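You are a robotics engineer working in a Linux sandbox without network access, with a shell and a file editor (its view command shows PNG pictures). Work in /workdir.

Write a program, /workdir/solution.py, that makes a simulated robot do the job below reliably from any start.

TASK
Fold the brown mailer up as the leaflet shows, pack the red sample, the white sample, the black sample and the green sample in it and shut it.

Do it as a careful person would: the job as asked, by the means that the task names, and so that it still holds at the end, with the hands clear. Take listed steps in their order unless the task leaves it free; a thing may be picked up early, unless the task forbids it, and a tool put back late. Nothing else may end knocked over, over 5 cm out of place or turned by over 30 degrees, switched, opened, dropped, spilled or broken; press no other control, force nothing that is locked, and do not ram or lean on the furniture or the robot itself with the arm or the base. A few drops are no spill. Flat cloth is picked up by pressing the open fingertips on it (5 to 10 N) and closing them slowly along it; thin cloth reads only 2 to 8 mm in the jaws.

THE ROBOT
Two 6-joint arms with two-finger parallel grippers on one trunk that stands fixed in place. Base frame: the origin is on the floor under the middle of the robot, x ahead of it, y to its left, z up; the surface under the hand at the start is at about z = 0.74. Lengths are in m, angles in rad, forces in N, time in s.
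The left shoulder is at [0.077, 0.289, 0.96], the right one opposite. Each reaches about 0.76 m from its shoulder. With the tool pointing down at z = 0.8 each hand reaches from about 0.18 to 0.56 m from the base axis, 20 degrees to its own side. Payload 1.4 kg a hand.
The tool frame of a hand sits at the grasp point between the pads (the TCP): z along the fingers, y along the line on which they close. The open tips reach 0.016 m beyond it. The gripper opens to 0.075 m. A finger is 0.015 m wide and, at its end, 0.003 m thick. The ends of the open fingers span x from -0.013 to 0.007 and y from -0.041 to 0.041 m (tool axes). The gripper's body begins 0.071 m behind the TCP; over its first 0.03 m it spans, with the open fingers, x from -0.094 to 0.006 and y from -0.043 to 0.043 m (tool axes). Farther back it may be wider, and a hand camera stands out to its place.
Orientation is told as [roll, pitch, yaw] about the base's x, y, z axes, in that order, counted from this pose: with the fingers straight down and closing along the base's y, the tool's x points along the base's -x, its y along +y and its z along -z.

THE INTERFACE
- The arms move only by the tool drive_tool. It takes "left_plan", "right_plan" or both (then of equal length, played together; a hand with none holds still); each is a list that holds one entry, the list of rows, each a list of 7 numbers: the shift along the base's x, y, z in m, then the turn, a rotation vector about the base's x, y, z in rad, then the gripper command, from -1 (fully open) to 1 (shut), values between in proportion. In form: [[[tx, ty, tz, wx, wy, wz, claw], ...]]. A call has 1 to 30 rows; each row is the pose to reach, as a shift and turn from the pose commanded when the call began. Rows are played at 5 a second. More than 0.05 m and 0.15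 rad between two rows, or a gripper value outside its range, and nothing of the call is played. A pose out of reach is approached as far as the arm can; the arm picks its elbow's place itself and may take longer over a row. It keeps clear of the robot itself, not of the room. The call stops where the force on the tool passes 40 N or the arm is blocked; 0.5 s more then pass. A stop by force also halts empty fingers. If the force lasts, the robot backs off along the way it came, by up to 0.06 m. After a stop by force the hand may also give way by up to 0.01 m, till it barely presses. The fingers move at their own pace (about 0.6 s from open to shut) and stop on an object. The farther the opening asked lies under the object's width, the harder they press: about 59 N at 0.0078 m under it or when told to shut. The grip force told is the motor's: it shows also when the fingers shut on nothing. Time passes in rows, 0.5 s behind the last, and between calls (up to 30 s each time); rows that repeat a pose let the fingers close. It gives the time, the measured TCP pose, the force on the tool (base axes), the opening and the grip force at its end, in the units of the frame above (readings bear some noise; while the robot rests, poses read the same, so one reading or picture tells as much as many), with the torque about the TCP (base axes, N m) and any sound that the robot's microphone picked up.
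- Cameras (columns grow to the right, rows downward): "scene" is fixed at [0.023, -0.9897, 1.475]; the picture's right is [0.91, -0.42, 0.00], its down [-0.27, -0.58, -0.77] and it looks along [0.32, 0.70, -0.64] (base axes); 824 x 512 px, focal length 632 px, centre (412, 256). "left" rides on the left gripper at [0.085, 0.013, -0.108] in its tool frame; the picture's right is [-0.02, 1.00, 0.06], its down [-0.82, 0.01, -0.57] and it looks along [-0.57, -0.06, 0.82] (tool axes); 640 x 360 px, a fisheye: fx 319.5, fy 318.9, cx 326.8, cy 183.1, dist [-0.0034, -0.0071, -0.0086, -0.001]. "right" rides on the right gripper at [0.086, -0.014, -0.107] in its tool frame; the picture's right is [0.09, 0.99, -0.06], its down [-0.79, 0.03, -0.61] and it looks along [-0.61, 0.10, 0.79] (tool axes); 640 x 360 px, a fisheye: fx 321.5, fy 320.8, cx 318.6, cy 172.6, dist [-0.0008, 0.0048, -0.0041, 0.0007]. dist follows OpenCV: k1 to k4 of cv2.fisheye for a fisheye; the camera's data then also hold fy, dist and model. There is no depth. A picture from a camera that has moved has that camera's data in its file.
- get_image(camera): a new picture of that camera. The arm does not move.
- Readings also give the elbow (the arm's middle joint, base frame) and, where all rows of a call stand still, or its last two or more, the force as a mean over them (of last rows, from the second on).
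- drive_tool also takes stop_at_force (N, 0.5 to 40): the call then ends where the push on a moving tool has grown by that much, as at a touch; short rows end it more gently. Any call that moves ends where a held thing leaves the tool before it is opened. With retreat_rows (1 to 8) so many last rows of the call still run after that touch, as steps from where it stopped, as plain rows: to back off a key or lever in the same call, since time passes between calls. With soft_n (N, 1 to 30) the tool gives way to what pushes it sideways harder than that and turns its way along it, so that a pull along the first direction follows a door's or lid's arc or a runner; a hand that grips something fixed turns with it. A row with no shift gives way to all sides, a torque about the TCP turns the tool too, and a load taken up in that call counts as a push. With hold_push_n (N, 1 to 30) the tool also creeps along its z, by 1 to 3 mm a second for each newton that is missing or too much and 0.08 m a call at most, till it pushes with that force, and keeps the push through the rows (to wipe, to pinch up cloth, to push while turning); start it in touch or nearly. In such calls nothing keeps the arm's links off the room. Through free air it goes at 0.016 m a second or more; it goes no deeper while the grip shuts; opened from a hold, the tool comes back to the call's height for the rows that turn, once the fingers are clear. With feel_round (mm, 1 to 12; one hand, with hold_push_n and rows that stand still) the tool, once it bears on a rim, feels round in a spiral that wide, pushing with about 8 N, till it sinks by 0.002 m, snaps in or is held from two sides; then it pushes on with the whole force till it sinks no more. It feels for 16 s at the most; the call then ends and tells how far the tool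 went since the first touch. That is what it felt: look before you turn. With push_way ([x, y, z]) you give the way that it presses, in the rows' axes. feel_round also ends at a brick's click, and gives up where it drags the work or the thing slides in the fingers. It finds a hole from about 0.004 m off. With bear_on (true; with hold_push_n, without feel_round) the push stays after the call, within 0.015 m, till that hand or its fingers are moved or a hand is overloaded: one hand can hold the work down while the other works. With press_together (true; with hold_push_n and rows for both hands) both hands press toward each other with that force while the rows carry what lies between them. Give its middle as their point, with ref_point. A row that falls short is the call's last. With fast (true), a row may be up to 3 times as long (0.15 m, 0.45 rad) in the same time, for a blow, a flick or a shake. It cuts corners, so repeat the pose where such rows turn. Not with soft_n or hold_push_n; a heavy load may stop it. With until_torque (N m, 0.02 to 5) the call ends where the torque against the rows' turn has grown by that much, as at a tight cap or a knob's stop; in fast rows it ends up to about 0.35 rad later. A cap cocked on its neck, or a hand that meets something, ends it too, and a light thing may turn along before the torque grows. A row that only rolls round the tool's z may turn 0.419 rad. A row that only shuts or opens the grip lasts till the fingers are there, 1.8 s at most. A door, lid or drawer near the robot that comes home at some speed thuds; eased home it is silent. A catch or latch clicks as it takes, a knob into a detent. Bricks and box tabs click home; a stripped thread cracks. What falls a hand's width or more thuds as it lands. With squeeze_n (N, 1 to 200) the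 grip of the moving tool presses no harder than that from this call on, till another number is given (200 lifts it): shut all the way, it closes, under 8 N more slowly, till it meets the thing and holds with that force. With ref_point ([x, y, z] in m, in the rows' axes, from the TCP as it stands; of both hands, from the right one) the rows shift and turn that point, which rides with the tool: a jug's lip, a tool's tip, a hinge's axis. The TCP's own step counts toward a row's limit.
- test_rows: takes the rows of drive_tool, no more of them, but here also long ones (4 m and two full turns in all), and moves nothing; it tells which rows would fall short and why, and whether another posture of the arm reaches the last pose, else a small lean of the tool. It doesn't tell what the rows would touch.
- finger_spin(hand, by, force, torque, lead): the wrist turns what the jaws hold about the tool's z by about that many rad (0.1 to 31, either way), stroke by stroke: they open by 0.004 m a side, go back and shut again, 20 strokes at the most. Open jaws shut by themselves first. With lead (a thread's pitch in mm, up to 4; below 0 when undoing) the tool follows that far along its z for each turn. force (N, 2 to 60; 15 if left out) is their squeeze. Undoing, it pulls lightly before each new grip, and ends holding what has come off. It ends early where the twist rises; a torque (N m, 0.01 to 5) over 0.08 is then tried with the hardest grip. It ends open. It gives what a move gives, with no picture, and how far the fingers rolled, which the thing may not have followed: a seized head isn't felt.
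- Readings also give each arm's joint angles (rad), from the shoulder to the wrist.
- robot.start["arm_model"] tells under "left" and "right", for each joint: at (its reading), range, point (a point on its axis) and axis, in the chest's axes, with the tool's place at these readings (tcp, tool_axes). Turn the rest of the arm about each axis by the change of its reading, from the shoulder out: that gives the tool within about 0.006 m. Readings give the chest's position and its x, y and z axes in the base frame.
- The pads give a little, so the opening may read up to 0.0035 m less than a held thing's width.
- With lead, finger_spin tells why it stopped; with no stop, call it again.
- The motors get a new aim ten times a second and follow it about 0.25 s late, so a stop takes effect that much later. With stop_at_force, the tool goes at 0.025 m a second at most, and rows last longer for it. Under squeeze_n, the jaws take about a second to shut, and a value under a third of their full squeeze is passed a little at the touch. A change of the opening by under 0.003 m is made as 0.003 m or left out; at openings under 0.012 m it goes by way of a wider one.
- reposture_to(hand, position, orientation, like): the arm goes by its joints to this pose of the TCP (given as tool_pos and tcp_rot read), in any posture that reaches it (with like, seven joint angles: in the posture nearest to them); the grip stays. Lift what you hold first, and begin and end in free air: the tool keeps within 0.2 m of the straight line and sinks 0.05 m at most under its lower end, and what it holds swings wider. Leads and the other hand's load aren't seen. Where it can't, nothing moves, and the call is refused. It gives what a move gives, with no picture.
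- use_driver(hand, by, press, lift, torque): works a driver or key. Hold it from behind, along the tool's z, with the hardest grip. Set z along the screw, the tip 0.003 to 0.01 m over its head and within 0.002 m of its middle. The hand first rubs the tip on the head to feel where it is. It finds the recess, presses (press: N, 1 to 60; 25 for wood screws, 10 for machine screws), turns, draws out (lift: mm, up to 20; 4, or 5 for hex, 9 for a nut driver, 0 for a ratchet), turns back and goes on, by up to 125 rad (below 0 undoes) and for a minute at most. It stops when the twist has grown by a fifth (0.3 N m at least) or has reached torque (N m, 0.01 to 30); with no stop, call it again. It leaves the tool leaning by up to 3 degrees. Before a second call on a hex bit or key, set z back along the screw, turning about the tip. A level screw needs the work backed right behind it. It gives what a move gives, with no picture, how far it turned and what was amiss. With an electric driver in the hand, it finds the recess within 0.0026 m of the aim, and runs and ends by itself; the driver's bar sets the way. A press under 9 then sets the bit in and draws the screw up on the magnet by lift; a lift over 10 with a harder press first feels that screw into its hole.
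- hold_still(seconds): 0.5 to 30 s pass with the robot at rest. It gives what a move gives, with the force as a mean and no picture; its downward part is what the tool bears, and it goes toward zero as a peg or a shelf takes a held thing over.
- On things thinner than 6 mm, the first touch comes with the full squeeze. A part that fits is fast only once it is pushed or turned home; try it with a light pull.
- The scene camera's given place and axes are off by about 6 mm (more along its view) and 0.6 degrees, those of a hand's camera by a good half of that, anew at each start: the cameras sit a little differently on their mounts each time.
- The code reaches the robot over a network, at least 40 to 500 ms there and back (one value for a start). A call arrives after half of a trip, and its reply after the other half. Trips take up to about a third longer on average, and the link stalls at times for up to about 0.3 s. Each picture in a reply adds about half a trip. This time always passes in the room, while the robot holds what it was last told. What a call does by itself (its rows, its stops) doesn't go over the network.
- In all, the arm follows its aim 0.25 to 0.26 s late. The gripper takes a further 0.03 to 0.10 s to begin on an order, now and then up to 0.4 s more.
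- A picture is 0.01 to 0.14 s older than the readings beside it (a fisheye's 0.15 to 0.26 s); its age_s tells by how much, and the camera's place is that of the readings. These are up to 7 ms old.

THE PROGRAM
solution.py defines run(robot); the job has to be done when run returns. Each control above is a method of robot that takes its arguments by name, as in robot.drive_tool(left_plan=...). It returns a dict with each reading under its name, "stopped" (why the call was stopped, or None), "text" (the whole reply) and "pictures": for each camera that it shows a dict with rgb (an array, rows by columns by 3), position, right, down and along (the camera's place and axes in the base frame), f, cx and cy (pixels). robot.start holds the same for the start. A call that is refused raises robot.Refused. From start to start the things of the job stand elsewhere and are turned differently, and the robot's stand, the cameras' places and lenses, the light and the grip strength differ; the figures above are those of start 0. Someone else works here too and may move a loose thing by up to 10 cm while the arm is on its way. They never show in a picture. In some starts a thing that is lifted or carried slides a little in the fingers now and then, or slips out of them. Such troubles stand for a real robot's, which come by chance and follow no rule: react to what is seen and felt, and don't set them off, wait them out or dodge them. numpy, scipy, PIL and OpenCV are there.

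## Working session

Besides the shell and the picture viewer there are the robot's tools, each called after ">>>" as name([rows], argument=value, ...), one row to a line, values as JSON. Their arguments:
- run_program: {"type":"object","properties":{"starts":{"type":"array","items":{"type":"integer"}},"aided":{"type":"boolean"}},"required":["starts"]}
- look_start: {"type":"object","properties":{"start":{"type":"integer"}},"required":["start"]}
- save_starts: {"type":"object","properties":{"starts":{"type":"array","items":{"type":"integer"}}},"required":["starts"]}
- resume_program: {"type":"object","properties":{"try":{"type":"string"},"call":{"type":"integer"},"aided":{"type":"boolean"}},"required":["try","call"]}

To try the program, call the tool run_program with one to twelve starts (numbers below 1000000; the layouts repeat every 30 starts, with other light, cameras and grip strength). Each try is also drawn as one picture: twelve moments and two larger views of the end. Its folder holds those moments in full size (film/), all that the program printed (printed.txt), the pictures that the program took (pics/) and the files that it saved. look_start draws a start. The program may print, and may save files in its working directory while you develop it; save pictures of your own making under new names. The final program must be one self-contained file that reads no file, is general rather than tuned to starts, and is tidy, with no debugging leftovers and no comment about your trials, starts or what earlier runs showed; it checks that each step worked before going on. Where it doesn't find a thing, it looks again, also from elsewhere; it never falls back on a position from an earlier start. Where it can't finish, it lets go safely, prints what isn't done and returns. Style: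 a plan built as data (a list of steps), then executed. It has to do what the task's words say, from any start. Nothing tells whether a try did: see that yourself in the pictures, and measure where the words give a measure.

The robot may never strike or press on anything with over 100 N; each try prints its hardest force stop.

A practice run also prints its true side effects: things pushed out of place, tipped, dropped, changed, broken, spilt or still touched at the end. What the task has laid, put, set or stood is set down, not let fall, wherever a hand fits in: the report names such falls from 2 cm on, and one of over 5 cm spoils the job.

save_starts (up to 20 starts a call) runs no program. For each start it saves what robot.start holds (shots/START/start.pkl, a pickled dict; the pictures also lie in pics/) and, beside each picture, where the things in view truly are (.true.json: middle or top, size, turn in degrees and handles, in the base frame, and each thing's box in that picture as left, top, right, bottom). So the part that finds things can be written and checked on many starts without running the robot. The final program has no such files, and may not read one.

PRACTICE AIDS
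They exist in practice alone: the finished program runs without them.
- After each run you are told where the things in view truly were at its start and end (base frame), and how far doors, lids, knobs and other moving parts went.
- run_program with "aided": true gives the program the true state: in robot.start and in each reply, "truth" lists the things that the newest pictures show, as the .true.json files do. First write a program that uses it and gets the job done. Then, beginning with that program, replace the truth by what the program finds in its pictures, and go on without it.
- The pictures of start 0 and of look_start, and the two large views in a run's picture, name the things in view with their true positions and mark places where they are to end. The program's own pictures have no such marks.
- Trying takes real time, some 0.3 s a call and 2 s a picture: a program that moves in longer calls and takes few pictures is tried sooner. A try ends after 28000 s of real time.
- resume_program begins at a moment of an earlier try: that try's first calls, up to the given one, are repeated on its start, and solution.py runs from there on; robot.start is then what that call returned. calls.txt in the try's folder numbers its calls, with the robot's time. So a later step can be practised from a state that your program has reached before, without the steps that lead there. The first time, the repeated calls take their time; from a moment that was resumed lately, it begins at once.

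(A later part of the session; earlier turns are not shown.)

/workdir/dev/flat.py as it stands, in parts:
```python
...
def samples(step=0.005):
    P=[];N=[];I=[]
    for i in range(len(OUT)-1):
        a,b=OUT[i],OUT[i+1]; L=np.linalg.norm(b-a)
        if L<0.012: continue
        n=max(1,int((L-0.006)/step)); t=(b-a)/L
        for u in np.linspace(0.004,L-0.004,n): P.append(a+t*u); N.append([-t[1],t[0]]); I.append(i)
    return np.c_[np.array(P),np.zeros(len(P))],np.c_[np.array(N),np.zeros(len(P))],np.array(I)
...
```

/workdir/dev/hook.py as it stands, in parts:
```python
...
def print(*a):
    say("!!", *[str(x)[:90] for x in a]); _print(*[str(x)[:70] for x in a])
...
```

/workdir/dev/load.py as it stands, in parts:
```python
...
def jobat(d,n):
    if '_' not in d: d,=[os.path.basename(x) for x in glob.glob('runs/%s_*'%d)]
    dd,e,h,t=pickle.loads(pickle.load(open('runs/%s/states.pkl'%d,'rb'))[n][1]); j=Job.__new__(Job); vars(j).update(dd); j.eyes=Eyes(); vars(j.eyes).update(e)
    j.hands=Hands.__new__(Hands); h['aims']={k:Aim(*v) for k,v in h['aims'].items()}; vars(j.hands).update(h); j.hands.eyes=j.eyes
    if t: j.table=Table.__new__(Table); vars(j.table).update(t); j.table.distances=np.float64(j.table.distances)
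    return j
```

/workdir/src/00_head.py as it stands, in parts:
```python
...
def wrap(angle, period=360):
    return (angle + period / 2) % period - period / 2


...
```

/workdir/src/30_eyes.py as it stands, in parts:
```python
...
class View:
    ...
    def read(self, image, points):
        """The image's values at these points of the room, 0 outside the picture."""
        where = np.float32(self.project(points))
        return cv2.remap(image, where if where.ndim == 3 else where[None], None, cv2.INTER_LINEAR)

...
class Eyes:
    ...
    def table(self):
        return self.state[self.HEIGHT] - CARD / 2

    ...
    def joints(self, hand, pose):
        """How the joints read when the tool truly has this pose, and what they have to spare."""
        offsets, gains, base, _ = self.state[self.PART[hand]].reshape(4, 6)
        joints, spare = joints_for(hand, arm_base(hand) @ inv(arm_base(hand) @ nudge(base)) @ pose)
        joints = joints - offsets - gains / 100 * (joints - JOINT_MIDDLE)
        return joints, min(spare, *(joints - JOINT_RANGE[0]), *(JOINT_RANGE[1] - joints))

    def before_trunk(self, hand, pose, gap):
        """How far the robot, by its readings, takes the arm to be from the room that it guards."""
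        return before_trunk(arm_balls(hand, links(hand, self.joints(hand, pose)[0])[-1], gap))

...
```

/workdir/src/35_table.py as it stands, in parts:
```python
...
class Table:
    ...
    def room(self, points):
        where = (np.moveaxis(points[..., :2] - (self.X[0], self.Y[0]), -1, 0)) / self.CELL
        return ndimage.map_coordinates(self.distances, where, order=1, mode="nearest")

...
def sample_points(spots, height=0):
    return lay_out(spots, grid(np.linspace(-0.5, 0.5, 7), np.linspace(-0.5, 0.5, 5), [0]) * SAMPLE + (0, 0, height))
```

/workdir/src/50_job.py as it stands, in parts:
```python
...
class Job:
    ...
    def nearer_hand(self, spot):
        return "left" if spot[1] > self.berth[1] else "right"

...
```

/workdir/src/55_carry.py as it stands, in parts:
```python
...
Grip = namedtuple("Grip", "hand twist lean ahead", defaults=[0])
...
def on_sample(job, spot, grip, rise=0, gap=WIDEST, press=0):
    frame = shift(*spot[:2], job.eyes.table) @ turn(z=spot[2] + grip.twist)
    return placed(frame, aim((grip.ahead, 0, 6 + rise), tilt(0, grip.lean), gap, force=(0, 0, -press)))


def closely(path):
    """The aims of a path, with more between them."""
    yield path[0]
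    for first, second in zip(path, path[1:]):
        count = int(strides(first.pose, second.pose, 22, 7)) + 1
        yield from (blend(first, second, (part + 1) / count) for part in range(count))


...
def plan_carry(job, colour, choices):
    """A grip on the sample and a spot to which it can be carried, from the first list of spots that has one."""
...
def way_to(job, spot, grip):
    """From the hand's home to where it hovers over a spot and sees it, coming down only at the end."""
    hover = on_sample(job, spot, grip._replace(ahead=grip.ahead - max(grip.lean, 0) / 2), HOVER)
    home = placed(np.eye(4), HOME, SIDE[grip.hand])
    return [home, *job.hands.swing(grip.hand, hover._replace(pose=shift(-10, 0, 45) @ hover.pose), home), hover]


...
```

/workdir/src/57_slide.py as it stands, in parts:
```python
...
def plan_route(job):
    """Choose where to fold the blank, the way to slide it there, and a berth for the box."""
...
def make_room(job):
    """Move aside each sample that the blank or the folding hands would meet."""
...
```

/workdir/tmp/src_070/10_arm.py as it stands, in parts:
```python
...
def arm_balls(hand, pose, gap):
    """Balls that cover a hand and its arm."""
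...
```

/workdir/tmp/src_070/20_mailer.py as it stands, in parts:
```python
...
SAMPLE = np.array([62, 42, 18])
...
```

```bash
cd /workdir && cat src/60_fold.py src/80_plan.py
```

```text
# ---------------------------------------------------------------- folding the box

EAR_AT = {"front": -90, "back": 82}


def pin(place, attitude, force):
    return [aim((*place, z), attitude, force=(0, 0, -push)) for z, push in ((80, 0), (8, 0), (2, 0), (2, force))]


def pin_blank(job, hand):
    """Hold the blank down with this hand, unless it does so already, and see where it lies."""
    if job.hands.aims[hand].wrench[2] > -20:
        job.visit(LOOKOUT, hands=[OTHER[hand]])
        job.go(hand, pin((0, 30), tilt(25), 24))
        job.locate(job.look([OTHER[hand], "scene"]), lying_flat(job))


def lying_flat(job):
    return [name for name, pose in panel_poses(job.folds).items() if np.allclose(pose, np.eye(4))]


def round_crease(x, y, z, angle, radius, inward, push=0, down=0, rise=0, lean=0, gap=0, point=(2, -3, 16)):
    """A fingertip on a circle about a crease that runs along x, pushing toward the crease."""
    return aim((x, y + radius * cos(angle), z + radius * sin(angle) + rise), tilt(inward, lean), gap, point,
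               (0, -push * cos(angle), -down - push * sin(angle)))


def pry(at, length, inward, follow, top, rise):
    """Push on a flat panel's cut edge, and lift it by friction while the finger tips along with it."""
    path = [at(0, length + 7, inward, rise=height) for height in (60, 25, 10, 3)]
    for out, push, down in ((6, 0, 2), (0, 5, 2.5), (0, 2, 6), (0, 6, 5)):
        path += [at(0, length + out, inward, push, down)] * 3
    path += [at(0, length, inward, 6, 1), at(2, length, inward, 6)]
    return path + [at(angle, length, inward - follow * angle, 6, rise=rise * min(1, angle / 30))
                   for angle in np.linspace(7, top, 6)]


def fold_ear(job, hand, end):
    """Pry an ear off the table, slide under it and fold it right over, so that it springs back to upright."""
    pin_blank(job, OTHER[hand])
    x = EAR_AT[end]
    edge = partial(round_crease, x, 100, -CARD / 2, lean=4 * (end == "back"))

    def under(angle, radius=44, down=0, point=(2, -3, 16)):
        return round_crease(x, 100, 0, angle, radius, np.interp(angle, (30, 110), (45, 0)), 0, down, 0, x / 8, 0, point)

    job.go(hand, pry(edge, 60, 3, 0.46, 50, 0) + [edge(50, 73, -20), edge(25, 76, 20), under(7, 74, point=(2, 3, 16))])
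    job.go(hand, [under(5, 66), under(6, 58), under(8, 50), under(17, 47),
                  *map(under, (35, 60, 85, 110, 135, 152, 161, 166, 169)), under(171, down=1.5), under(172, down=3.5),
                  *[under(174, down=6)] * 3, *map(under, (160, 135, 110)), under(100, 80)])
    job.folds[f"{hand} {end} ear"] = 88


def ear_stands(job, hand, end):
    job.visit(LOOKOUT, hands=[hand])
    return job.gauge(job.look([hand, "scene"]), f"{hand} {end} ear", 0, 104, 8) > 60


def curl_side(job, hand):
    """Bend the end of a side up a little, so that a finger can get under it later."""
    pin_blank(job, OTHER[hand])
    edge = partial(round_crease, -30, 168, -CARD / 2, gap=WIDEST, point=(2, WIDEST / 2, 16))
    job.go(hand, pry(edge, 66, 6, 0.6, 62, 8), wait=1)
    job.go(hand, [edge(62, 80, -31, rise=8), edge(40, 96, 0, rise=40)])
    job.folds[f"{hand} top"] = 8


def side_curls(job, hand):
    job.visit(LOOKOUT, hands=[hand])
    return job.gauge(job.look([hand, "scene"]), f"{hand} top", 0, 30, 2) > 8


def on_ear(end, wall, lean, gap=0, rise=0, ear=88, down=0, torque=0):
    """The fingers on an upright ear of the front or back wall, by which they turn that wall."""
    way, reach, height = (1, 42, 39) if end == "back" else (-1, 28, 42)
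    bend = turn(y=-way * wall) @ turn(x=ear - 90)
    return aim(carry(shift(64 * way, 100) @ bend, (reach * way, 0, height)), bend @ tilt(0, lean), gap, (0, 0, 4 + rise),
               (0, 0, -down), (0, -way * torque, 0))


# The hand's lean against the wall, the angle to bend the wall to, and the seconds there.
STROKES = {"front": [(10, 40, 2), (38, 68, 2), (60, 88, 8)], "back": [(4, 52, 2), (-18, 74, 2)]}


def kept(end, angle, seconds):
    """The angle that a wall keeps after it was held at this one. The lid weighs on the back wall."""
    return (angle - (8 if end == "front" else 17)) * np.interp(seconds, (2, 8), (0.58, 0.63))


def within_reach(job, end, lean, top):
    """The lean and the angle of a stroke, cut down to what the trunk and the wrist leave room for."""
    def pose(wall, lean):
        return placed(job.eyes.mailer(), on_ear(end, wall, lean), SIDE["right"]).pose

    lean -= sum(job.eyes.before_trunk("right", pose(job.folds[end], lean - less), 30) < -2 for less in range(15))
    return lean, top - sum(job.eyes.joints("right", pose(top - less, lean))[1] < 4 for less in range(10))


def lift_wall(job, end, lean, top, seconds):
    start = job.folds[end]
    at = partial(on_ear, end, lean=lean)
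    ear = 76 if end == "back" else 72
    job.go("right", [on_ear(end, start, lean + 7 * (end == "back"), 30, 45), at(start, gap=30)] + [at(start)] * 3)
    job.holds_card("right", f"{end} ear")
    job.go("right", [at(start + (top - start) * share, ear=88 + (ear - 88) * min(1, 1.5 * share), down=3, torque=220)
                     for share in np.linspace(0.1, 1, 5)], wait=seconds)


def crease_walls(job):
    """Bend the front and back walls up by their right ears, a stroke at a time, till they keep a slant."""
    job.visit(LOOKOUT, hands=["left"])
    job.go("left", pin((-12, 8), tilt(22, 24), 15), [aim((-90, 120, 110), gap=30)])
    for end, strokes in STROKES.items():
        for lean, top, seconds in strokes:
            if job.folds[end] < kept(end, top, seconds) - 8:
                lean, top = within_reach(job, end, lean, top)
                lift_wall(job, end, lean, top, seconds)
                rest = job.folds[end] = kept(end, top, seconds)
                at = partial(on_ear, end, rest, lean)
                job.go("right", [on_ear(end, (top + rest) / 2, lean, ear=82), at(), at(30), at(30), at(30, 30)])


def on_ears(wall, rise=0, push=0, down=0):
    """The slanting edge of one open finger on the front ear."""
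    place = carry(shift(-64, 100, rise) @ turn(y=wall), (-55, 0, 42))
    return aim(place, tilt(42, 0, 90), 37, (-16, 22, -3.3), (push, 0, -down))


def across_ears(gap, down):
    """The slanting edges of both fingers on the ears of the upright walls. Closing draws the walls in."""
    return aim((0, 100, 47 + gap / 4.6), tilt(42, 0, 90), gap, (-16, 0, -3.3), (0, 0, -down))


def stand_walls(job):
    """Stand both walls up, and leave the left hand holding them by their ears."""
    crease_walls(job)
    lift_wall(job, "back", -30, 87, 0)
    back = partial(on_ear, "back", 87, -30)
    job.go("right", [back(ear=76, down=12, torque=220)])
    job.go("left", [aim((-12, 8, 2), tilt(22, 24)), aim((-12, 8, 100), tilt(22, 24)), aim((-40, 100, 120), tilt(30, 0, 45), 37)])
    for push in (3, 4, 5):
        job.go("left", [on_ears(55, 35), on_ears(50, 12), on_ears(50, 4)])
        job.go("left", [on_ears(50), on_ears(51, 0, push / 2, 4), on_ears(53, 0, push, 8), on_ears(62, 0, push - 1, 8),
                        on_ears(75, 0, push - 2, 9), on_ears(86, 0, 0, 12), on_ears(90, 0, 0, 17)], wait=0.4)
        if norm(job.hands.shortfall("left")[:2]) < 14:
            break
        job.go("left", [on_ears(80), on_ears(70, 35)])
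    else:
        raise Trouble("the front wall does not come up")
    job.go("left", [across_ears(gap, 20) for gap in (37, 33, 29)], wait=0.4)
    job.go("right", [back(ear=80), back(ear=95), back(ear=92), back(30, ear=92), back(30, ear=92), back(30, 50, ear=92),
                     aim((-8, 200, 100), tilt(20, 30))])
    job.folds.update(front=90, back=90)
    need(job.gauge(job.look(["right", "scene"]), "back", 30, 90, 10) > 75, "the back wall has sprung back")


def astride(gap, z, y=99.7, down=0):
    return aim((-8, y, z), tilt(0, 27), gap, force=(0, 0, -down))


def pushing(y, z, inward, lean, gap=0, force=(0, 0, 0)):
    """The tip of the inner finger at a place beside or over a side."""
    return aim((-8, y, z), tilt(inward) @ tilt(0, lean), gap, (2, -gap / 2 - 2, 15), force)


def raising(angle, radius, *rest):
    return pushing(103 + radius * cos(angle) + 2 * sin(angle), radius * sin(angle) - 2 * cos(angle), *rest)


def rolling(angle, radius, gap, push=2):
    return pushing(98 + radius * cos(angle) + 2 * sin(angle), 65 + radius * sin(angle) - 2 * cos(angle), 0, 27, gap,
                   (0, -push * sin(angle), push * cos(angle)))


def side_folds(hand, *angles):
    return {f"{hand} {part}": angle for part, angle in zip(("outer", "top", "inner"), angles)}


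def roll_side(job, hand):
    """Raise a side, roll it over the ears, pinch it flat and press its tabs home."""
    if job.folds[f"{hand} outer"] < 20:
        path = [pushing(*row, 10) for row in ((244, 60, 12), (243, 18, 12), (242, 10, 14), (240, 7, 16), (230, 7, 22),
                                              (220, 7, 26))]
        path += [raising(*row) for row in ((18.5, 113, 28, 10), (40, 105, 32, 20), (65, 98, 25, 27, 20),
                                           (80, 102, 15, 27, 45), (92, 106, 8, 27, 70))]
        path += [rolling(angle, 42, WIDEST) for angle in (115, 140, 160)]
    else:
        path = [raising(*row, 0, 27, WIDEST) for row in ((75, 130), (70, 85), (85, 75), (100, 75), (115, 77))]
    job.go(hand, path + [rolling(180, 44, 72)])
    job.go(hand, [rolling(200, 46, 65), rolling(220, 48, 52), rolling(235, 52, 42, 0),
                  astride(36, 12, 88, 3), astride(34, 10, 90, 3)], wait=0.4)
    for _ in range(4):
        job.hands.make_up_height(hand)
        job.go(hand, [astride(0, 9)], wait=1)
        if 5 < job.hands.gap(hand) < 16:
            job.go(hand, [astride(0, 9)] * 4 + [astride(0, 9, down=18), astride(0, 4, down=25)], wait=0.8, squeeze=10)
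            if "click" in job.hands.heard:
                break
        job.go(hand, [astride(0, 4), *[astride(22, 4, 95)] * 2, astride(22, 11, 95)], wait=0.4, squeeze=FULL_SQUEEZE)
    else:
        job.go(hand, [rolling(*row, 0) for row in ((235, 52, 42), (220, 48, 52), (200, 46, 65), (180, 44, 75), (130, 60, 75))])
        raise Trouble(f"the tabs of the {hand} side have not clicked home")
    job.go(hand, [astride(0, 4, down=2), *[astride(30, 4, 97)] * 2, astride(30, 85, 97)], squeeze=FULL_SQUEEZE)
    job.folds.update(side_folds(hand, 90, 90, 90))


def press_side(job, hand):
    """Lay the slanting edges of both fingers across the top of a side, and bear down on it."""
    def on_top(rise, down=0):
        return aim((-10, 98, 66 + rise), tilt(38, 0, 90), 58, (-16, 0, -3.3), (0, 0, -down))

    job.go(hand, [on_top(25), on_top(5), on_top(0), on_top(0, 10)])
    need(job.hands.shortfall(hand)[2] < 15, f"the {hand} side does not stand")
    job.go(hand, [on_top(0, 24)], wait=0.4)


def lock_first_side(job):
    stand_walls(job)
    roll_side(job, "right")
    press_side(job, "right")
    job.go("left", [on_ears(90), on_ears(90, 30), aim((-20, 180, 120), tilt(22, 10, 45))])


def lock_second_side(job):
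    press_side(job, "right")
    roll_side(job, "left")
    press_side(job, "left")


def side_stands(hand, job):
    """Tell a locked side from one that lies flat or has sprung half open; the walls spring back with the first."""
    slants = grid((0, 18, 35, 50), (0, 21, 34, 48)) if hand == "right" else [(90, 90)]
    loose = [{**side_folds(hand, *angles), "front": front, "back": back}
             for angles in ((0, 16, 6), (48, 36, 65)) for front, back in slants]
    job.inspect(loose + [{**side_folds(hand, 90, 90, 90), "front": 90, "back": 90}])
    return job.folds[f"{hand} outer"] > 80


def at_berth(job, leeway):
    return all(abs(job.eyes.spot - job.berth) < leeway * np.array([5, 10, 2.5]))


def berth_box(job, leeway=1):
    """Take the box by a side and slide it to where both hands reach its lid."""
    for _ in range(4):
        if at_berth(job, leeway):
            return
        hand = "left" if job.eyes.spot[1] + job.berth[1] > 0 else "right"
        job.visit(HOME, np.eye(4), [OTHER[hand]])
        job.go(hand, [astride(40, 100), astride(40, 32), astride(0, 32)], wait=0.8, squeeze=SQUEEZE)
        job.eyes.state[Eyes.SPOT] = job.berth
        job.go(hand, [astride(0, 33)], speed=60, wait=0.2)
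        job.go(hand, [astride(40, 32)] * 3 + [astride(40, 100)], squeeze=FULL_SQUEEZE)
        job.inspect()
    raise Trouble("the box does not follow the hand")


# ---------------------------------------------------------------- the plan

Step = namedtuple("Step", "name act check arguments", defaults=[None, ()])
TRIES = 4


def make_plan():
    plan = [Step("find the mailer and the samples", survey),
            Step("move samples out of the way", make_room),
            Step("slide the mailer between the hands", slide_blank),
            Step("look at the mailer closely", calibrate)]
    for hand in SIDE:
        plan += [Step(f"fold the {hand} {end} ear", fold_ear, ear_stands, (hand, end)) for end in EAR_AT]
        plan += [Step(f"curl the {hand} side", curl_side, side_curls, (hand,))]
    plan += [Step("stand the walls up and lock the right side", lock_first_side, partial(side_stands, "right")),
             Step("lock the left side", lock_second_side, partial(side_stands, "left")),
             Step("set the box straight for packing", berth_box)]
    plan += [Step(f"pack the {colour} sample", pack, is_packed, (colour,)) for colour in COLOURS]
    return plan + [Step("set the box straight for shutting", berth_box),
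                   Step("fold the wings and the flap", crease_lid, lid_creased),
                   Step("shut the lid", shut_lid, lid_is_shut)]


def carry_out(job, step):
    """Do a step and check it. After trouble let go, see how things stand and try again."""
    for attempt in range(TRIES):
        try:
            if not (attempt and step.check and step.check(job, *step.arguments)):
                step.act(job, *step.arguments)
                need(not step.check or step.check(job, *step.arguments), "it does not look done")
            return True
        except Trouble as trouble:
            print(f"{step.name}: {trouble}")
            job.let_go()
    return False


def run(robot):
    job, plan = Job(robot), make_plan()
    for index, step in enumerate(plan):
        if not carry_out(job, step):
            print("Not done:", "; ".join(step.name for step in plan[index:]))
            return
    print("The mailer is folded, packed and shut.")
```

```bash
cd /workdir && cat src/40_hands.py src/50_job.py; cat dev/hook.py
```

```text
# ---------------------------------------------------------------- moving the hands

Aim = namedtuple("Aim", "pose gap wrench")
FULL_SQUEEZE = 200


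class Trouble(Exception):
    """A step has not gone as it should."""


def need(condition, otherwise):
    if not condition:
        raise Trouble(otherwise)


def tilt(inward=0, forward=0, spin=0):
    """An attitude of the hand, counted from fingers down; the fingers then point inward and forward."""
    return turn(y=-forward) @ turn(x=-inward) @ turn(z=spin)


def aim(place, attitude=np.eye(4), gap=0, point=TIP, force=(0, 0, 0), torque=(0, 0, 0), contact=None):
    """The hand with this point of it at the place, exerting a force there (or at contact) and a torque."""
    pose = shift(*place) @ attitude @ DOWN @ shift(*np.negative(point))
    lever = pose[:3, :3] @ (contact or point)
    return Aim(pose, gap, np.r_[force, np.cross(lever, force) + torque])


def placed(frame, goal, side=1):
    """An aim, given in this frame and mirrored if side is -1, in the room."""
    mirror = np.diag([1, side, 1, 1])
    axes = (frame @ mirror)[:3, :3]
    return Aim(frame @ mirror @ goal.pose @ mirror, goal.gap, np.r_[axes @ goal.wrench[:3], side * axes @ goal.wrench[3:]])


def blend(first, second, share):
    return Aim(between(first.pose, second.pose, share), *(a + (b - a) * share for a, b in zip(first[1:], second[1:])))


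def strides(first, second, longest, widest):
    step = change(first, second)
    return max(norm(step[:3]) / longest, norm(step[3:]) / widest)


class Hands:
    """Moves the tools to their true aims. The joints are springs, so a force is made by aiming beyond."""

    def __init__(self, robot, eyes):
        self.robot, self.eyes, self.reading = robot, eyes, robot.start
        self.sent, self.aims, self.drift = {}, {}, {}
        self.heard, self.squeeze = "", FULL_SQUEEZE
        for hand in SIDE:
            self.start_afresh(hand, self.gap(hand))

    def gap(self, hand):
        return 1000 * self.reading[f"{hand}_opening"]

    def joints(self, hand):
        roll, pitch, yaw = np.degrees(self.reading[f"{hand}_tcp_rot"])
        place = np.multiply(self.reading[f"{hand}_tool_pos"], 1000)
        return joints_for(hand, shift(*place) @ turn(z=yaw) @ turn(y=pitch) @ turn(x=roll) @ DOWN)[0]

    def pose(self, hand):
        return self.eyes.tool(hand, self.joints(hand))

    def shortfall(self, hand):
        return carry(self.aims[hand].pose, TIP) - carry(self.pose(hand), TIP)

    def start_afresh(self, hand, gap):
        """Command the pose that the hand has, so that the pose from which the next rows count is known."""
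        with suppress(self.robot.Refused):
            self.robot.reposture_to(hand=hand, position=list(self.reading[f"{hand}_tool_pos"]),
                                    orientation=list(self.reading[f"{hand}_tcp_rot"]),
                                    like=list(self.reading[f"{hand}_joint angles"]))
        self.sent[hand] = links(hand, self.joints(hand))[-1]
        self.aims[hand] = Aim(self.pose(hand), gap, np.zeros(6))
        self.drift[hand] = self.joints(hand), np.zeros(6)

    def view(self, camera):
        picture = self.robot.get_image(camera=camera)["pictures"][camera]
        return View(camera, picture, {hand: self.joints(hand) for hand in SIDE}, {hand: self.gap(hand) for hand in SIDE})

    def swing(self, hand, goal, start=None):
        """The way to an aim on which all joints turn evenly."""
        start = start or self.aims[hand]
        first, last = (self.eyes.joints(hand, end.pose)[0] for end in (start, goal))
        count = int(strides(start.pose, goal.pose, 80, 13) + abs(last - first)[5] / 60) + 1
        return [blend(start, goal, share)._replace(pose=self.eyes.tool(hand, first + (last - first) * share))
                for share in np.arange(1, count) / count] + [goal]

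    def move(self, paths, speed=150, wait=0, squeeze=None):
        """Lead each hand along its list of aims, in step with the other, then wait for so many seconds.

        A squeeze holds until another is given.
        """
        self.heard, self.squeeze = "", squeeze or self.squeeze
        rows = [{hand: self.aims[hand] for hand in paths}]
        for index in range(max(map(len, paths.values()))):
            legs = {hand: (rows[-1][hand], path[min(index, len(path) - 1)]) for hand, path in paths.items()}
            count = int(np.ceil(max(max(strides(a.pose, b.pose, speed / 5, 7.5), abs(b.gap - a.gap) / 25,
                                        norm(b.wrench[:3] - a.wrench[:3]) / 6, 1) for a, b in legs.values()) - 1e-6))
            rows += [{hand: blend(*leg, (row + 1) / count) for hand, leg in legs.items()} for row in range(count)]
        rows = rows[1:] + rows[-1:] * round(5 * wait)
        while rows:
            rows = self.play(rows)

    def make_up_height(self, hand):
        """Press or lift a little more till the hand, which rubs on something, is at the height of its aim."""
        for _ in range(4):
            goal, low = self.aims[hand], self.shortfall(hand)[2]
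            if abs(low) > 2:
                self.move({hand: [goal._replace(wrench=goal.wrench + np.eye(6)[2] * np.clip(low / 2.5, -2, 3))]}, wait=0.2)

    def command(self, hand, goal):
        """The pose to ask for: beyond the aim by what the friction and the wanted force take up."""
        joints = self.eyes.joints(hand, goal.pose)[0]
        before, way = self.drift[hand]
        way = np.clip(way + 2 * (joints - before), -1, 1)
        self.drift[hand] = joints, way
        joints = joints + way * JOINT_LAG + joint_torques(hand, joints, goal.wrench) / JOINT_STIFFNESS
        pose = links(hand, np.clip(joints, *JOINT_RANGE))[-1]
        return shift(x=max(0, -before_trunk(arm_balls(hand, pose, goal.gap)))) @ pose

    def play(self, rows):
        """Send the rows, and return those that are left if the robot breaks off."""
        orders, last = [], self.sent
        for index, row in enumerate(rows):
            poses = {hand: self.command(hand, goal) for hand, goal in row.items()}
            count = 1 + int(max(strides(last[hand], poses[hand], 49, 8.4) for hand in row))
            orders += [(index, {hand: between(last[hand], poses[hand], (part + 1) / count) for hand in row})
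                       for part in range(count)]
            last = poses
        for first in range(0, len(orders), 30):
            batch = orders[first:first + 30]
            plans = {f"{hand}_plan": [[self.order(hand, poses[hand], rows[index][hand].gap) for index, poses in batch]]
                     for hand in rows[0]}
            try:
                self.reading = self.robot.drive_tool(**plans, squeeze_n=self.squeeze)
            except self.robot.Refused as refusal:
                raise Trouble(refusal) from refusal
            text, stopped = self.reading["text"], self.reading["stopped"]
            self.heard += "".join(re.findall(r"heard:.*", text))
            if stopped or "out of reach" in text:
                number = re.search(r"row (\d+)", stopped or text)
                index = batch[min(int(number[1]), len(batch)) - 1 if number else 0][0]
                return self.take_up(rows[index:], stopped)
            self.sent.update(batch[-1][1])
            self.aims.update(rows[batch[-1][0]])
        return []

    def take_up(self, rows, stopped):
        """The rows to go on with after a finger has lost touch, or after a jolt while pressing."""
        holding = {hand: goal for hand, goal in self.aims.items() if hand not in rows[0]}
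        for hand, goal in {**(holding if stopped else {}), **rows[0]}.items():
            self.start_afresh(hand, goal.gap)
        need(stopped, "a pose was out of reach")
        rows = [{**holding, **row} for row in rows]
        if "left the tool" not in stopped:
            hand = "left" if "left hand" in stopped else "right"
            need("force" in stopped and norm(rows[0][hand].wrench[:3]) > 3, stopped)
            rows = [{**row, hand: row[hand]._replace(wrench=0.75 * row[hand].wrench)} for row in rows]
        return [{**self.aims, **holding}] * 2 + rows

    def order(self, hand, pose, gap):
        step = change(self.sent[hand], pose)
        return np.r_[step[:3] / 1000, np.radians(step[3:]), np.clip(1 - 2 * gap / WIDEST, -1, 1)].tolist()


# ---------------------------------------------------------------- the job and what is known about it

CAMERAS = ("left", "right", "scene")
HOME = aim((260, 270, 930), gap=WIDEST)
LOOKOUT = aim((-70, 125, 170), tilt(0, 8, -10), WIDEST)
SURVEY = [aim(place, tilt(*attitude), WIDEST) for place, attitude in (
    ((250, 300, 970), (0, 0, 0)), ((260, 100, 970), (0, 0, 0)), ((400, 170, 950), (0, 0, 60)),
    ((350, 150, 880), (40, 0, 85)), ((330, 100, 860), (25, 0, 0)), ((380, 200, 940), (0, 0, -80)))]
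SEARCH = [HOME, aim((400, 260, 920), tilt(0, 10, 30), WIDEST), aim((330, 200, 930), tilt(0, 15, -40), WIDEST)]
CLOSE_UPS = [aim(place, tilt(*attitude), WIDEST) for place, attitude in (
    ((-20, 160, 70), (45, 5, 0)), ((20, 130, 110), (55, 0, 88)), ((-70, 130, 60), (0, 0, 0)),
    ((0, 130, 50), (-10, 27, 0)), ((-10, 170, 130), (25, 5, -75)))]
ANYWHERE = grid(np.arange(170, 760, 14), np.arange(-640, 641, 14), np.arange(0, 180, 45))
NEARBY = grid(range(-24, 25, 8), range(-24, 25, 8), range(-24, 25, 12))


class Job:
    def __init__(self, robot):
        self.eyes = Eyes()
        self.hands = Hands(robot, self.eyes)
        self.folds = dict.fromkeys(PANELS, 0)
        self.samples, self.packed, self.upturned = {}, {}, {}
        self.table = self.route = self.berth = None

    def go(self, hand, path, other=None, **options):
        """Lead a hand along aims in the mailer's frame, and the other hand along other if that is given."""
        paths = {hand: path, OTHER[hand]: other}
        self.hands.move({hand: [placed(self.eyes.mailer(), goal, SIDE[hand]) for goal in path]
                         for hand, path in paths.items() if path}, **options)

    def visit(self, goal, frame=None, hands=SIDE):
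        """Swing the hands through free air to an aim in a frame, the mailer's unless one is given."""
        frame = self.eyes.mailer() if frame is None else frame
        pressing = {hand: self.hands.aims[hand] for hand in hands if self.hands.aims[hand].wrench.any()}
        if pressing:
            self.hands.move({hand: [Aim(shift(z=rise) @ goal.pose, goal.gap, np.zeros(6)) for rise in (0, 5, 15, 60)]
                             for hand, goal in pressing.items()})
        self.hands.move({hand: self.hands.swing(hand, placed(frame, goal, SIDE[hand])) for hand in hands}, 220, 0.2)

    def look(self, cameras=CAMERAS):
        views = [self.hands.view(camera) for camera in cameras]
        self.eyes.develop(views)
        return views

    def locate(self, views, panels=PANELS):
        """Bring the mailer's place up to date by the outline of these panels."""
        before = self.eyes.spot
        share = self.eyes.fit(views, self.folds, panels)
        if share < 0.55:
            first = self.eyes.spot
            for view in views:
                view.slack = np.zeros(6)
            self.eyes.develop(views)
            around = before + grid(np.arange(-120, 121, 20), np.arange(-120, 121, 20), np.arange(-40, 41, 10))
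            self.eyes.state[Eyes.SPOT] = self.eyes.seek(views, self.folds, around, (10, 10, 5))[0]
            again = self.eyes.fit(views, self.folds, panels, (30, 20, 12, 8, 5, 3, 3))
            if again < max(share, 0.3):
                self.eyes.state[Eyes.SPOT] = first if share > 0.3 else before
            need(max(share, again) > 0.3, "the mailer was not seen")

    def inspect(self, shapes=({},)):
        """Look at the box from the lookout. Bring its place up to date, and its folds by the likeliest of the shapes."""
        self.visit(LOOKOUT)
        views = self.look()
        self.folds.update(self.eyes.likeliest(views, self.folds, shapes))
        self.locate(views, BODY)
        self.folds.update(self.eyes.likeliest(views, self.folds, shapes))
        return views

    def nearer_hand(self, spot):
        return "left" if spot[1] > self.berth[1] else "right"

    def gauge(self, views, name, low, high, step=4):
        """Bring the angle of a crease up to date."""
        self.folds.update(self.eyes.likeliest(views, self.folds, [{name: angle} for angle in range(low, high + 1, step)]))
        return self.folds[name]

    def spy(self, views, colour, spots=ANYWHERE, step=(6, 6, 18)):
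        """Note where a sample lies on the table, either way up, if the views show it near one of the spots."""
        self.samples.pop(colour, None)
        spot, match = find_sample(views, colour, self.eyes.table, spots, step)
        if match > (0.29 if colour == "white" else 0.15):
            self.samples[colour], self.upturned[colour] = spot, False
        elif self.table:
            views = [view.without(view.silhouette(self.eyes.mailer(), self.folds)) for view in views]
            free = np.minimum(self.table.room(spots), self.table.inset(spots))
            spot, match = find_upturned(views, self.eyes.table, spots[free >= min(free.max(), 10)], step)
            if match > 0.5:
                self.samples[colour], self.upturned[colour] = spot, True
        return colour in self.samples

    def spy_closely(self, hand, colour, spot):
        """As spy, with the camera of a hand that hovers over the spot, and in the light that is there."""
        views = self.look([hand])
        around = grid(range(-60, 61, 5), range(-60, 61, 5), [self.eyes.table])
        views[0].balance(palest(views, lay_out(spot, around)[0], 60))
        return self.spy(views, colour, spot + NEARBY, (4, 4, 8))

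    def holds_card(self, hand, name):
        need(0.7 < self.hands.gap(hand) < 6, f"the {name} is not in the fingers")

    def let_go(self):
        """Stop pressing, open, draw the fingers out and go home, as far as each of that can be done."""
        slack = {hand: Aim(self.hands.pose(hand), goal.gap, np.zeros(6)) for hand, goal in self.hands.aims.items()}
        loose = {hand: goal._replace(gap=max(goal.gap, min(self.hands.gap(hand) + 30, WIDEST)))
                 for hand, goal in slack.items()}
        with suppress(Trouble):
            self.hands.move({hand: [slack[hand]] + [loose[hand]] * 3 for hand in SIDE}, squeeze=FULL_SQUEEZE)
        for hand, goal in loose.items():
            poses = [goal.pose @ shift(z=-back) for back in (0, 20, 50, 80, 110)]
            poses = [goal.pose] + [pose for pose in poses if self.eyes.joints(hand, pose)[1] > 1]
            poses.append(shift(z=max(self.eyes.table + 130 - poses[-1][2, 3], 0)) @ poses[-1])
            with suppress(Trouble):
                self.hands.move({hand: [goal._replace(pose=pose) for pose in poses]}, 100)
        for hand in SIDE:
            with suppress(Trouble):
                self.visit(HOME, np.eye(4), [hand])


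# ---------------------------------------------------------------- finding things


def survey(job):
    """Find the flat blank and the samples, learn the arms' errors and map the table."""
    eyes, views = job.eyes, []
    for goal in SURVEY:
        job.visit(goal, np.eye(4))
        views += [job.hands.view(camera) for camera in (SIDE if views else CAMERAS)]
    eyes.fit_mounts(views)
    eyes.develop(views)
    places = np.arange(220, 620, 30), np.arange(-300, 301, 30)
    guesses = [eyes.seek(views, {}, grid(*places, np.arange(yaw, yaw + 60, 15)), (15, 15, 7))
               for yaw in range(-150, 180, 60)]
    for spot, _ in sorted(guesses, key=lambda guess: -guess[1]):
        eyes.state[Eyes.SPOT] = *spot[:2], wrap(spot[2])
        if eyes.fit(views, {}, spans=(40, 30, 20, 12, 8, 5, 3, 3), learn=True) > 0.6:
            break
    else:
        raise Trouble("the flat mailer was not seen")
    for colour in COLOURS:
        job.spy(views, colour)
    take_stock(job)
    job.table = Table(views, eyes.mailer(), list(job.samples.values()))


def take_stock(job):
    """Look all over the table, from one place after another, for the samples whose place is not known."""
    views = []
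    missing = [colour for colour in COLOURS if colour not in {**job.samples, **job.packed}]
    for goal in SEARCH:
        if missing:
            job.visit(goal, np.eye(4))
            views += job.look()
            missing = [colour for colour in missing if not job.spy(views, colour)]
    need(not missing, f"the {' and the '.join(missing)} sample cannot be seen")




# ================================================================ development hook
import pickle as _pk, base64 as _b64, time as _time, zlib as _z, traceback as _tb
np.set_printoptions(precision=1, suppress=True, linewidth=200)
_OUT = []
def say(*a):
    _OUT.append(" ".join(map(str, a))); open("out.txt", "w").write("\n".join(_OUT) + "\n")
_print = print
def print(*a):
    say("!!", *[str(x)[:90] for x in a]); _print(*[str(x)[:70] for x in a])
_ABBR = {"front wall": "F", "back wall": "B", "lid": "LID", "tuck flap": "TK"}
for _h in SIDE:
    for _k, _v in (("lid wing", "W"), ("front ear", "fe"), ("back ear", "be"), ("outer wall", "O"), ("wall top", "T"), ("inner wall", "I")):
        _ABBR[f"{_h} {_k}"] = _h[0] + _v
class _Spy:
    def __init__(s, robot):
        s.r, s.start, s.Refused, s.n, s.T, s.age, s.log, s.t = robot, robot.start, robot.Refused, _N0, {}, {}, [], 0; s.note("start", {**robot.start, "text": ""})
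    def note(s, name, d):
        for t in d.get("truth", []): s.T[t["name"]] = t; s.age[t["name"]] = s.n
        s.t = d.get("time_s", s.t)
        e = {k: v for k, v in d.items() if k not in ("pictures", "arm_model")}; e["n"] = s.n; e["call"] = name
        e["where"] = " ".join([f.name for f in _tb.extract_stack() if "solution" in f.filename and f.name not in ("note", "g", "play", "move", "go", "view", "run", "carry_out", "<listcomp>", "<dictcomp>")][-1:])
        e["pictures"] = {c: {**p, "rgb": cv2.imencode(".jpg", np.uint8(p["rgb"]), [1, 97, cv2.IMWRITE_JPEG_SAMPLING_FACTOR, cv2.IMWRITE_JPEG_SAMPLING_FACTOR_444])[1]} for c, p in (d.get("pictures") or {}).items()}
        j = getattr(s, "job", None)
        if j: e.update(state=j.eyes.state.copy(), folds=dict(j.folds), white=dict(j.eyes.white))
        s.log.append(e)
        for line in d.get("text", "").split("\n"):
            if re.search("heard|leant|out of reach|stopped in", line): say("   #%d" % s.n, line[:80])
    def __getattr__(s, name):
        f = getattr(s.r, name)
        def g(**k):
            d = f(**k); s.n += 1; s.note(name, d); return d
        return g
def _true(job, name="brown mailer"):
    t = job.hands.robot.T.get(name)
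    return None if t is None else np.r_[np.multiply(t["centre"][:2], 1000), wrap(t["yaw"] + 90 * (name == "brown mailer")), t["centre"][2] * 1000]
def _status(job, tag):
    r = job.hands.robot; t = _true(job); o = "#%d %.0fs %s | %s" % (r.n, r.t, tag, np.int32(np.round(job.eyes.state[-4:])))
    if t is not None and r.n - r.age["brown mailer"] < 4: d = job.eyes.state[-4:] - t; d[2] = wrap(d[2]); o += " err%s" % d
    A = {a: round(r.T["brown mailer " + k]["now"]) for k, a in _ABBR.items() if r.n - r.age.get("brown mailer " + k, -9) < 4}
    o += "".join(" %s%d" % (a, v) for a, v in A.items() if abs(v - _SEEN.get(a, 0)) > 2)
    _SEEN.update({a: v for a, v in A.items() if abs(v - _SEEN.get(a, 0)) > 2}); say(o)
_SEEN = {}
def peek(job, tag, cameras=("scene",)):
    for c in cameras: job.hands.robot.get_image(camera=c)
    _status(job, "  ." + tag + " g%.0f/%.0f" % (job.hands.gap("left"), job.hands.gap("right")))
def _wrap(cls, name, after):
    f = getattr(cls, name)
    def g(self, *a, **k):
        out = f(self, *a, **k); after(self, out, *a, **k); return out
    setattr(cls, name, g)
def _after_spy(job, out, views, colour, *a, **k):
    t = _true(job, colour + " sample"); s = job.samples.get(colour)
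    if not out or t is None or norm(s[:2] - t[:2]) > 4 or abs(wrap(s[2] - t[2], 180)) > 5: say("   spy", colour, out, s, "true", t)
def _after_fit(eyes, out, *a, **k):
    if out < 0.7: say("   fit %.2f" % out, eyes.spot)
def _after_gauge(job, out, views, name, *a, **k):
    key = {"front": "front wall", "back": "back wall", "flap": "tuck flap"}.get(name, name.replace("outer", "outer wall").replace("top", "wall top").replace("inner", "inner wall").replace("wing", "lid wing"))
    t = job.hands.robot.T.get("brown mailer " + key)
    if t is None or abs(t["now"] - out) > 6: say("   gauge", name, out, "true", t and t["now"])
_wrap(Job, "spy", _after_spy); _wrap(Eyes, "fit", _after_fit); _wrap(Job, "gauge", _after_gauge)
def _freeze(job):
    d = {k: v for k, v in vars(job).items() if k not in ("eyes", "hands", "table")}
    h = {k: v for k, v in vars(job.hands).items() if k not in ("robot", "eyes", "reading")}; h["aims"] = {k: tuple(v) for k, v in h["aims"].items()}
    t = job.table and {k: np.float16(v) if k == "distances" else v for k, v in vars(job.table).items() if k != "bare"}
    return _pk.dumps((d, vars(job.eyes), h, t))
def _thaw(job, blob):
    d, e, h, t = _pk.loads(blob); vars(job).update(d); vars(job.eyes).update(e); job.hands.move({k: [Aim(*v)] for k, v in h["aims"].items()})
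    if t: job.table = Table.__new__(Table); vars(job.table).update(t); job.table.distances = np.float64(job.table.distances)
_STATES = {}
def mark(job, index):
    _STATES[job.hands.robot.n] = index, _freeze(job)
class _Halt(BaseException): pass
_Job0, _plan0, _carry0, _run0 = Job, make_plan, carry_out, run
def Job(robot):
    job = robot.job = _Job0(robot)
    if _BLOB: _thaw(job, _z.decompress(_b64.b64decode(_BLOB)))
    return job
def make_plan():
    return _plan0()[_FIRST:_LAST]
def carry_out(job, step):
    names = [s.name for s in _plan0()]; index = names.index(step.name) if step.name in names else -1
    mark(job, index); ok = _carry0(job, step); _status(job, "%d %s" % (index, step.name[:24])); mark(job, index + 1); return ok
def run(robot):
    spy = _Spy.__new__(_Spy); spy.job = None; spy.__init__(robot); t0 = _time.time()
    try: _run0(spy)
    except _Halt: say("halt")
    except Exception: say(_tb.format_exc()[-900:])
    say("real %.0fs cpu %.0fs" % (_time.time() - t0, _time.process_time()))
    _pk.dump(spy.log, open("log.pkl", "wb")); _pk.dump(_STATES, open("states.pkl", "wb"))
```

```bash
cd /workdir && cat src/10_arm.py && grep -n "def joints" -A22 src/30_eyes.py && cat > tmp/p2.py <<'E'
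exec(open('/workdir/dev/load.py').read())
def parts(job, hand, things, path):
    out=[]
    for goal in closely(path):
        balls = arm_balls(hand, goal.pose, goal.gap)
        middles, radii = balls[:, :3], balls[:, 3]
        height = middles[:, 2] - radii - job.eyes.table
        clutter = np.maximum(job.table.room(middles) - radii - 10 + height / 7, height - 275) / 2
        out.append((3 * (job.eyes.joints(hand, goal.pose)[1] - 2), before_trunk(balls) - 5, clutter.min(), height[radii > 12].min() - 8, (things.query(middles)[0] - radii - height / 25).min() - 2))
    return np.min(out,0)
d=sys.argv[1]; c=sys.argv[2]
S=pickle.load(open('runs/%s/states.pkl'%d,'rb')); n=min(k for k in S if S[k][0]==1); job=jobat(d,n)
print(job.samples, job.eyes.spot); plan_route(job)
spot=job.samples[c]; hand=job.nearer_hand(spot)
things=cKDTree(np.vstack([sample_points(p, job.eyes.table + SAMPLE[2])[0] for k,p in job.samples.items() if k!=c]))
for twist in (0,90,180,270):
  for lean in (0,15,-15,30,42):
    g=Grip(hand,twist,lean); print(twist,lean,parts(job,hand,things,[on_sample(job,spot,g)]),parts(job,hand,things,way_to(job,spot,g)))
E
python tmp/p2.py 071_start24 white; cat runs/071_start24/out.txt; cat runs/070_start24/out.txt | head -8
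```

```text
# ---------------------------------------------------------------- the arms

SIDE = {"left": 1, "right": -1}
OTHER = {"left": "right", "right": "left"}
DOWN = np.diag([-1.0, 1, -1, 1])
UPPER_ARM, FOREARM, ELBOW_BEND, WRIST = 264, 252.2, 13.76, 74
WRIST_TO_TOOL = shift(44, 0, 166.7)
JOINT_RANGE = np.array([(-143, 143), (-88, 118), (2, 175), (-88, 88), (-88, 88), (-118, 118)]).T
JOINT_MIDDLE = np.array([0, 40, 86, 40, 0, 0])
JOINT_STIFFNESS = np.radians([80e3, 80e3, 80e3, 10e3, 10e3, 10e3])
JOINT_LAG = np.array([0.27, 0.27, 0.27, 0.3, 0.25, 0.3])
WIDEST = 75
TIP = (2, 0, 16)


def arm_base(hand):
    return shift(60, 300 * SIDE[hand], 960)


def links(hand, joints):
    """The poses of the six joints and of the tool."""
    poses = [arm_base(hand) @ turn(z=joints[0])]
    for link in (shift(x=20) @ turn(y=joints[1]),
                 shift(z=UPPER_ARM) @ turn(y=joints[2] - ELBOW_BEND),
                 shift(z=FOREARM) @ turn(y=joints[3] + ELBOW_BEND),
                 shift(z=WRIST) @ turn(x=joints[4]),
                 turn(z=joints[5]),
                 WRIST_TO_TOOL):
        poses.append(poses[-1] @ link)
    return poses


def joints_for(hand, pose):
    """The joint angles for a pose of the tool, and about how many degrees they have to spare."""
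    wrist = inv(arm_base(hand)) @ pose @ inv(WRIST_TO_TOOL)
    swing = atan(wrist[1, 3], wrist[0, 3])
    wrist = turn(z=-swing) @ wrist
    pitch = atan(wrist[0, 2], wrist[2, 2]) % 360
    out, up = wrist[0, 3] - 20 - WRIST * sin(pitch), wrist[2, 3] - WRIST * cos(pitch)
    bend = (out ** 2 + up ** 2 - UPPER_ARM ** 2 - FOREARM ** 2) / (2 * UPPER_ARM * FOREARM)
    bend = np.degrees(np.arccos(np.clip(bend, -1, 1)))
    shoulder = atan(out, up) - atan(FOREARM * sin(bend), UPPER_ARM + FOREARM * cos(bend))
    elbow = bend + ELBOW_BEND
    joints = np.array([swing, shoulder, elbow, pitch - shoulder - elbow,
                       atan(-wrist[1, 2], norm(wrist[1, :2])), atan(wrist[1, 0], wrist[1, 1])])
    stretch = (UPPER_ARM + FOREARM - np.hypot(out, up)) / 2
    return joints, min(*(joints - JOINT_RANGE[0]), *(JOINT_RANGE[1] - joints), stretch)


def joint_torques(hand, joints, wrench):
    *poses, tool = links(hand, joints)
    return np.array([pose[:3, axis] @ (np.cross(tool[:3, 3] - pose[:3, 3], wrench[:3]) + wrench[3:])
                     for pose, axis in zip(poses, (2, 1, 1, 1, 0, 2))])


@lru_cache(None)
def hand_balls(gap):
    """Balls (x, y, z, radius) that cover a hand, in its tool frame; the last two are the camera."""
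    balls = []
    for z in range(12, -70, -9):
        half = 1.5 + 0.1 * (16 - z)
        back = np.interp(z, (-50, -47, -39, -22, 0, 16), (-93, -75, -55, -33, -13, -2))
        for x in np.linspace(3, back + 4, int(-back / 10) + 2):
            balls += [(x, side * (gap / 2 + half), z, np.hypot(half, 5)) for side in (1, -1)]
    balls += [(x, y, -78, 13) for x in np.linspace(-86, -2, 6) for y in np.linspace(-40, 40, 5)]
    balls += [(-44, 0, z, 31) for z in (-110, -130, -150, -175)]
    return np.array(balls + [(10, 0, -123, 16), (40, 0, -123, 16), (87, -9, -117, 27), (87, 9, -117, 27)])


def before_trunk(balls):
    """About how far the balls keep out of the room that the robot guards before its trunk."""
    x, _, z, radius = balls.T
    return np.maximum(x - radius - 176, 2 * (z - radius - 865)).min()


def arm_balls(hand, pose, gap):
    """Balls that cover a hand and its arm."""
    _, shoulder, elbow, wrist, knuckle = links(hand, joints_for(hand, pose)[0])[:5]
    balls = hand_balls(round(gap)).copy()
    balls[:, :3] = carry(pose, balls[:, :3])
    bones = ((shoulder, elbow, 9), (elbow, wrist, 9), (wrist, knuckle, 3), (knuckle, knuckle @ shift(x=-65), 3))
    arm = [(*point, 40) for a, b, count in bones for point in np.linspace(a[:3, 3], b[:3, 3], count)]
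    return np.r_[arm, balls]


174:    def joints(self, hand, pose):
175-        """How the joints read when the tool truly has this pose, and what they have to spare."""
176-        offsets, gains, base, _ = self.state[self.PART[hand]].reshape(4, 6)
177-        joints, spare = joints_for(hand, arm_base(hand) @ inv(arm_base(hand) @ nudge(base)) @ pose)
178-        joints = joints - offsets - gains / 100 * (joints - JOINT_MIDDLE)
179-        return joints, min(spare, *(joints - JOINT_RANGE[0]), *(JOINT_RANGE[1] - joints))
180-
181-    def before_trunk(self, hand, pose, gap):
182-        """How far the robot, by its readings, takes the arm to be from the room that it guards."""
183-        return before_trunk(arm_balls(hand, links(hand, self.joints(hand, pose)[0])[-1], gap))
184-
185-    def camera(self, view, state):
186-        on_mount = view.mount @ nudge(state[self.PART[view.camera][-6:]])
187-        return self.tool(view.camera, view.joints[view.camera], state) @ on_mount if view.camera in SIDE else on_mount
188-
189-    def develop(self, views):
190-        """Give the views their true poses, mask the robot and take the colour cast out."""
191-        for view in views:
192-            view.pose = self.camera(view, self.state) @ nudge(view.slack)
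193-            balls = {hand: arm_balls(hand, self.tool(hand, view.joints[hand]), view.gaps[hand]) for hand in SIDE}
194-            view.hide(np.vstack([some[:-2] if hand == view.camera else some + (0, 0, 0, 8)
195-                                 for hand, some in balls.items()]))
196-        top = grid(np.arange(320, 680, 8), np.arange(-500, 500, 8), [self.table])
{'red': array([577. , 443.8,  89.3]), 'white': array([ 515.9, -104. ,   56.7]), 'black': array([ 412.6, -187.1,   12.2]), 'green': array([311.4, 448.4, 160.6])} [370.7 149.3  -2.5]
0 0 [-13.5 105.   10.   79.   80.1] [-25.8 105.   15.3 134.   90.4]
0 15 [ 72.5 105.   14.1  76.8  62.2] [ 53.1 105.   19.3 131.8  82.9]
0 -15 [-97.2 105.   10.3  53.   82.3] [-103.8  105.    14.3  108.    91.4]
0 30 [156.4 105.   20.5  43.7  30.7] [ 53.1 105.   28.4  98.7  75.4]
0 42 [181.6 105.   27.1  13.    6.3] [ 53.1 104.7  27.6  68.   59.7]
90 0 [-13.4 105.    8.6  79.   41.7] [-13.6 105.   12.6 134.   65.6]
90 15 [-31.2 105.   -4.   76.8  45.9] [-33.6 105.   -2.7 131.8  69.9]
90 -15 [ -0.1 105.   22.9  53.   38.9] [ -0.4 105.   22.9 108.   64.7]
90 30 [-54.2 105.  -13.8  43.7  49.8] [-76.  105.  -10.9  98.7  74.8]
90 42 [-88.2 105.  -17.   13.   52.6] [-115.9  105.   -13.1   68.    79. ]
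180 0 [-84.2 105.   22.3  79.   41.3] [-85.2 105.   26.2 134.   86.4]
180 15 [-96.3 105.   11.4  76.8  62.4] [-98.7 105.   14.7 131.8  96.8]
180 -15 [-76.7 105.   30.6  53.   16.2] [-77.5  98.3  27.  108.   68.9]
180 30 [-111.8  105.    17.1   43.7   77.8] [-114.9  105.    18.1   98.7   99.7]
180 42 [-135.3  105.    13.5   13.    82.8] [-168.1  105.    14.9   68.    76.9]
270 0 [  5.7 105.   -9.4  79.   50.1] [-19.8 105.   -5.5 134.   66.4]
270 15 [ 62.6 105.    8.8  76.8  46.3] [ 51.4 105.   15.8 131.8  62.8]
270 -15 [-54.9 105.  -13.2  53.   52.8] [-62.  105.   -7.6 108.   66.9]
270 30 [112.9 105.   20.5  43.7  42.2] [ 53.1 105.   29.   98.7  60. ]
270 42 [135.7 105.   31.4  13.   39.2] [ 53.1 104.   29.2  68.   58.4]
#21 24s 0 find the mailer and the  | [371 149  -3 739] err[-1.3 -1.7  0.5  1. ]
!! move samples out of the way: no way to take the white sample
!! move samples out of the way: no way to take the white sample
!! move samples out of the way: no way to take the white sample
!! move samples out of the way: no way to take the white sample
#52 99s 1 move samples out of the  | [371 149  -3 739] err[-1.3 -1.7  0.5  1. ]
!! Not done: move samples out of the way; slide the mailer between the hands; look at the mailer closel
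real 102s cpu 15s
#21 23s 0 find the mailer and the  | [371 149  -3 739] err[-1.3 -1.7  0.5  1.2]
#43 80s 1 move samples out of the  | [371 149  -3 739] err[-1.3 -1.7  0.5  1.2]
#57 102s 2 slide the mailer between | [377  57   0 739] err[-1.  -1.   0.3  1.2]
#75 126s 3 look at the mailer close | [378  57   0 740] err[-0.2 -0.6  0.3  1.6]
#85 149s 4 fold the left front ear | [378  57   0 740] err[-0.2 -1.2  0.2  1.6] lfe90
#91 168s 5 fold the left back ear | [378  57   0 740] err[-1.2 -1.2  0.2  1.6] lbe90
   gauge left top 24 true 15.8
#97 180s 6 curl the left side | [378  57   0 740] err[-1.2 -1.2  0.2  1.6] lT16 lI8
```

```bash
cd /workdir && cat > tmp/p3.py <<'E'
exec(open('/workdir/dev/load.py').read())
take_stock=lambda job:None
for d in sys.argv[1:]:
    S=pickle.load(open('runs/%s/states.pkl'%d,'rb')); n=min(k for k in S if S[k][0]==1); job=jobat(d,n)
    def move_sample(job,colour,*ch):
        t=time.time(); print('  ',colour,job.samples[colour],[len(c) for c in ch],end=' ')
        g,tg=plan_carry(job,colour,ch); print(g,tg,round(time.time()-t,1)); job.samples[colour]=tg+(0,0,wrap(g.twist,90))
    print(d)
    try: make_room(job)
    except Trouble as t: print(t)
    print('  route',np.array(job.route).tolist().__repr__()[:0],*job.route)
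E
python tmp/p3.py 071_start24 070_start24; ls runs/071_start24 runs/071_start24/film
```

```text
071_start24
   black [ 412.6 -187.1   12.2] [75] Grip(hand='right', twist=0, lean=0, ahead=0) [ 505.  -240.   -67.8] 0.4
   white [ 515.9 -104.    56.7] [0] no way to take the white sample
  route  [370.7 149.3  -2.5] [378.  48.   0.]
070_start24
   black [ 412.9 -186.9   12.9] [80] Grip(hand='right', twist=0, lean=0, ahead=0) [ 475.  -255.    12.9] 0.4
   white [ 516.1 -104.2   56.4] [20] Grip(hand='right', twist=0, lean=30, ahead=0) [ 550.  -195.    16.4] 0.4
  route  [370.7 149.3  -2.5] [378.  54.   0.]
runs/071_start24:
calls.txt
film
film.png
log.pkl
out.txt
pics
printed.txt
solution.py
states.pkl

runs/071_start24/film:
00_0s.png
01_5s.png
02_11s.png
03_40s.png
04_49s.png
05_55s.png
06_63s.png
07_69s.png
08_76s.png
09_88s.png
10_94s.png
11_99s.png
```

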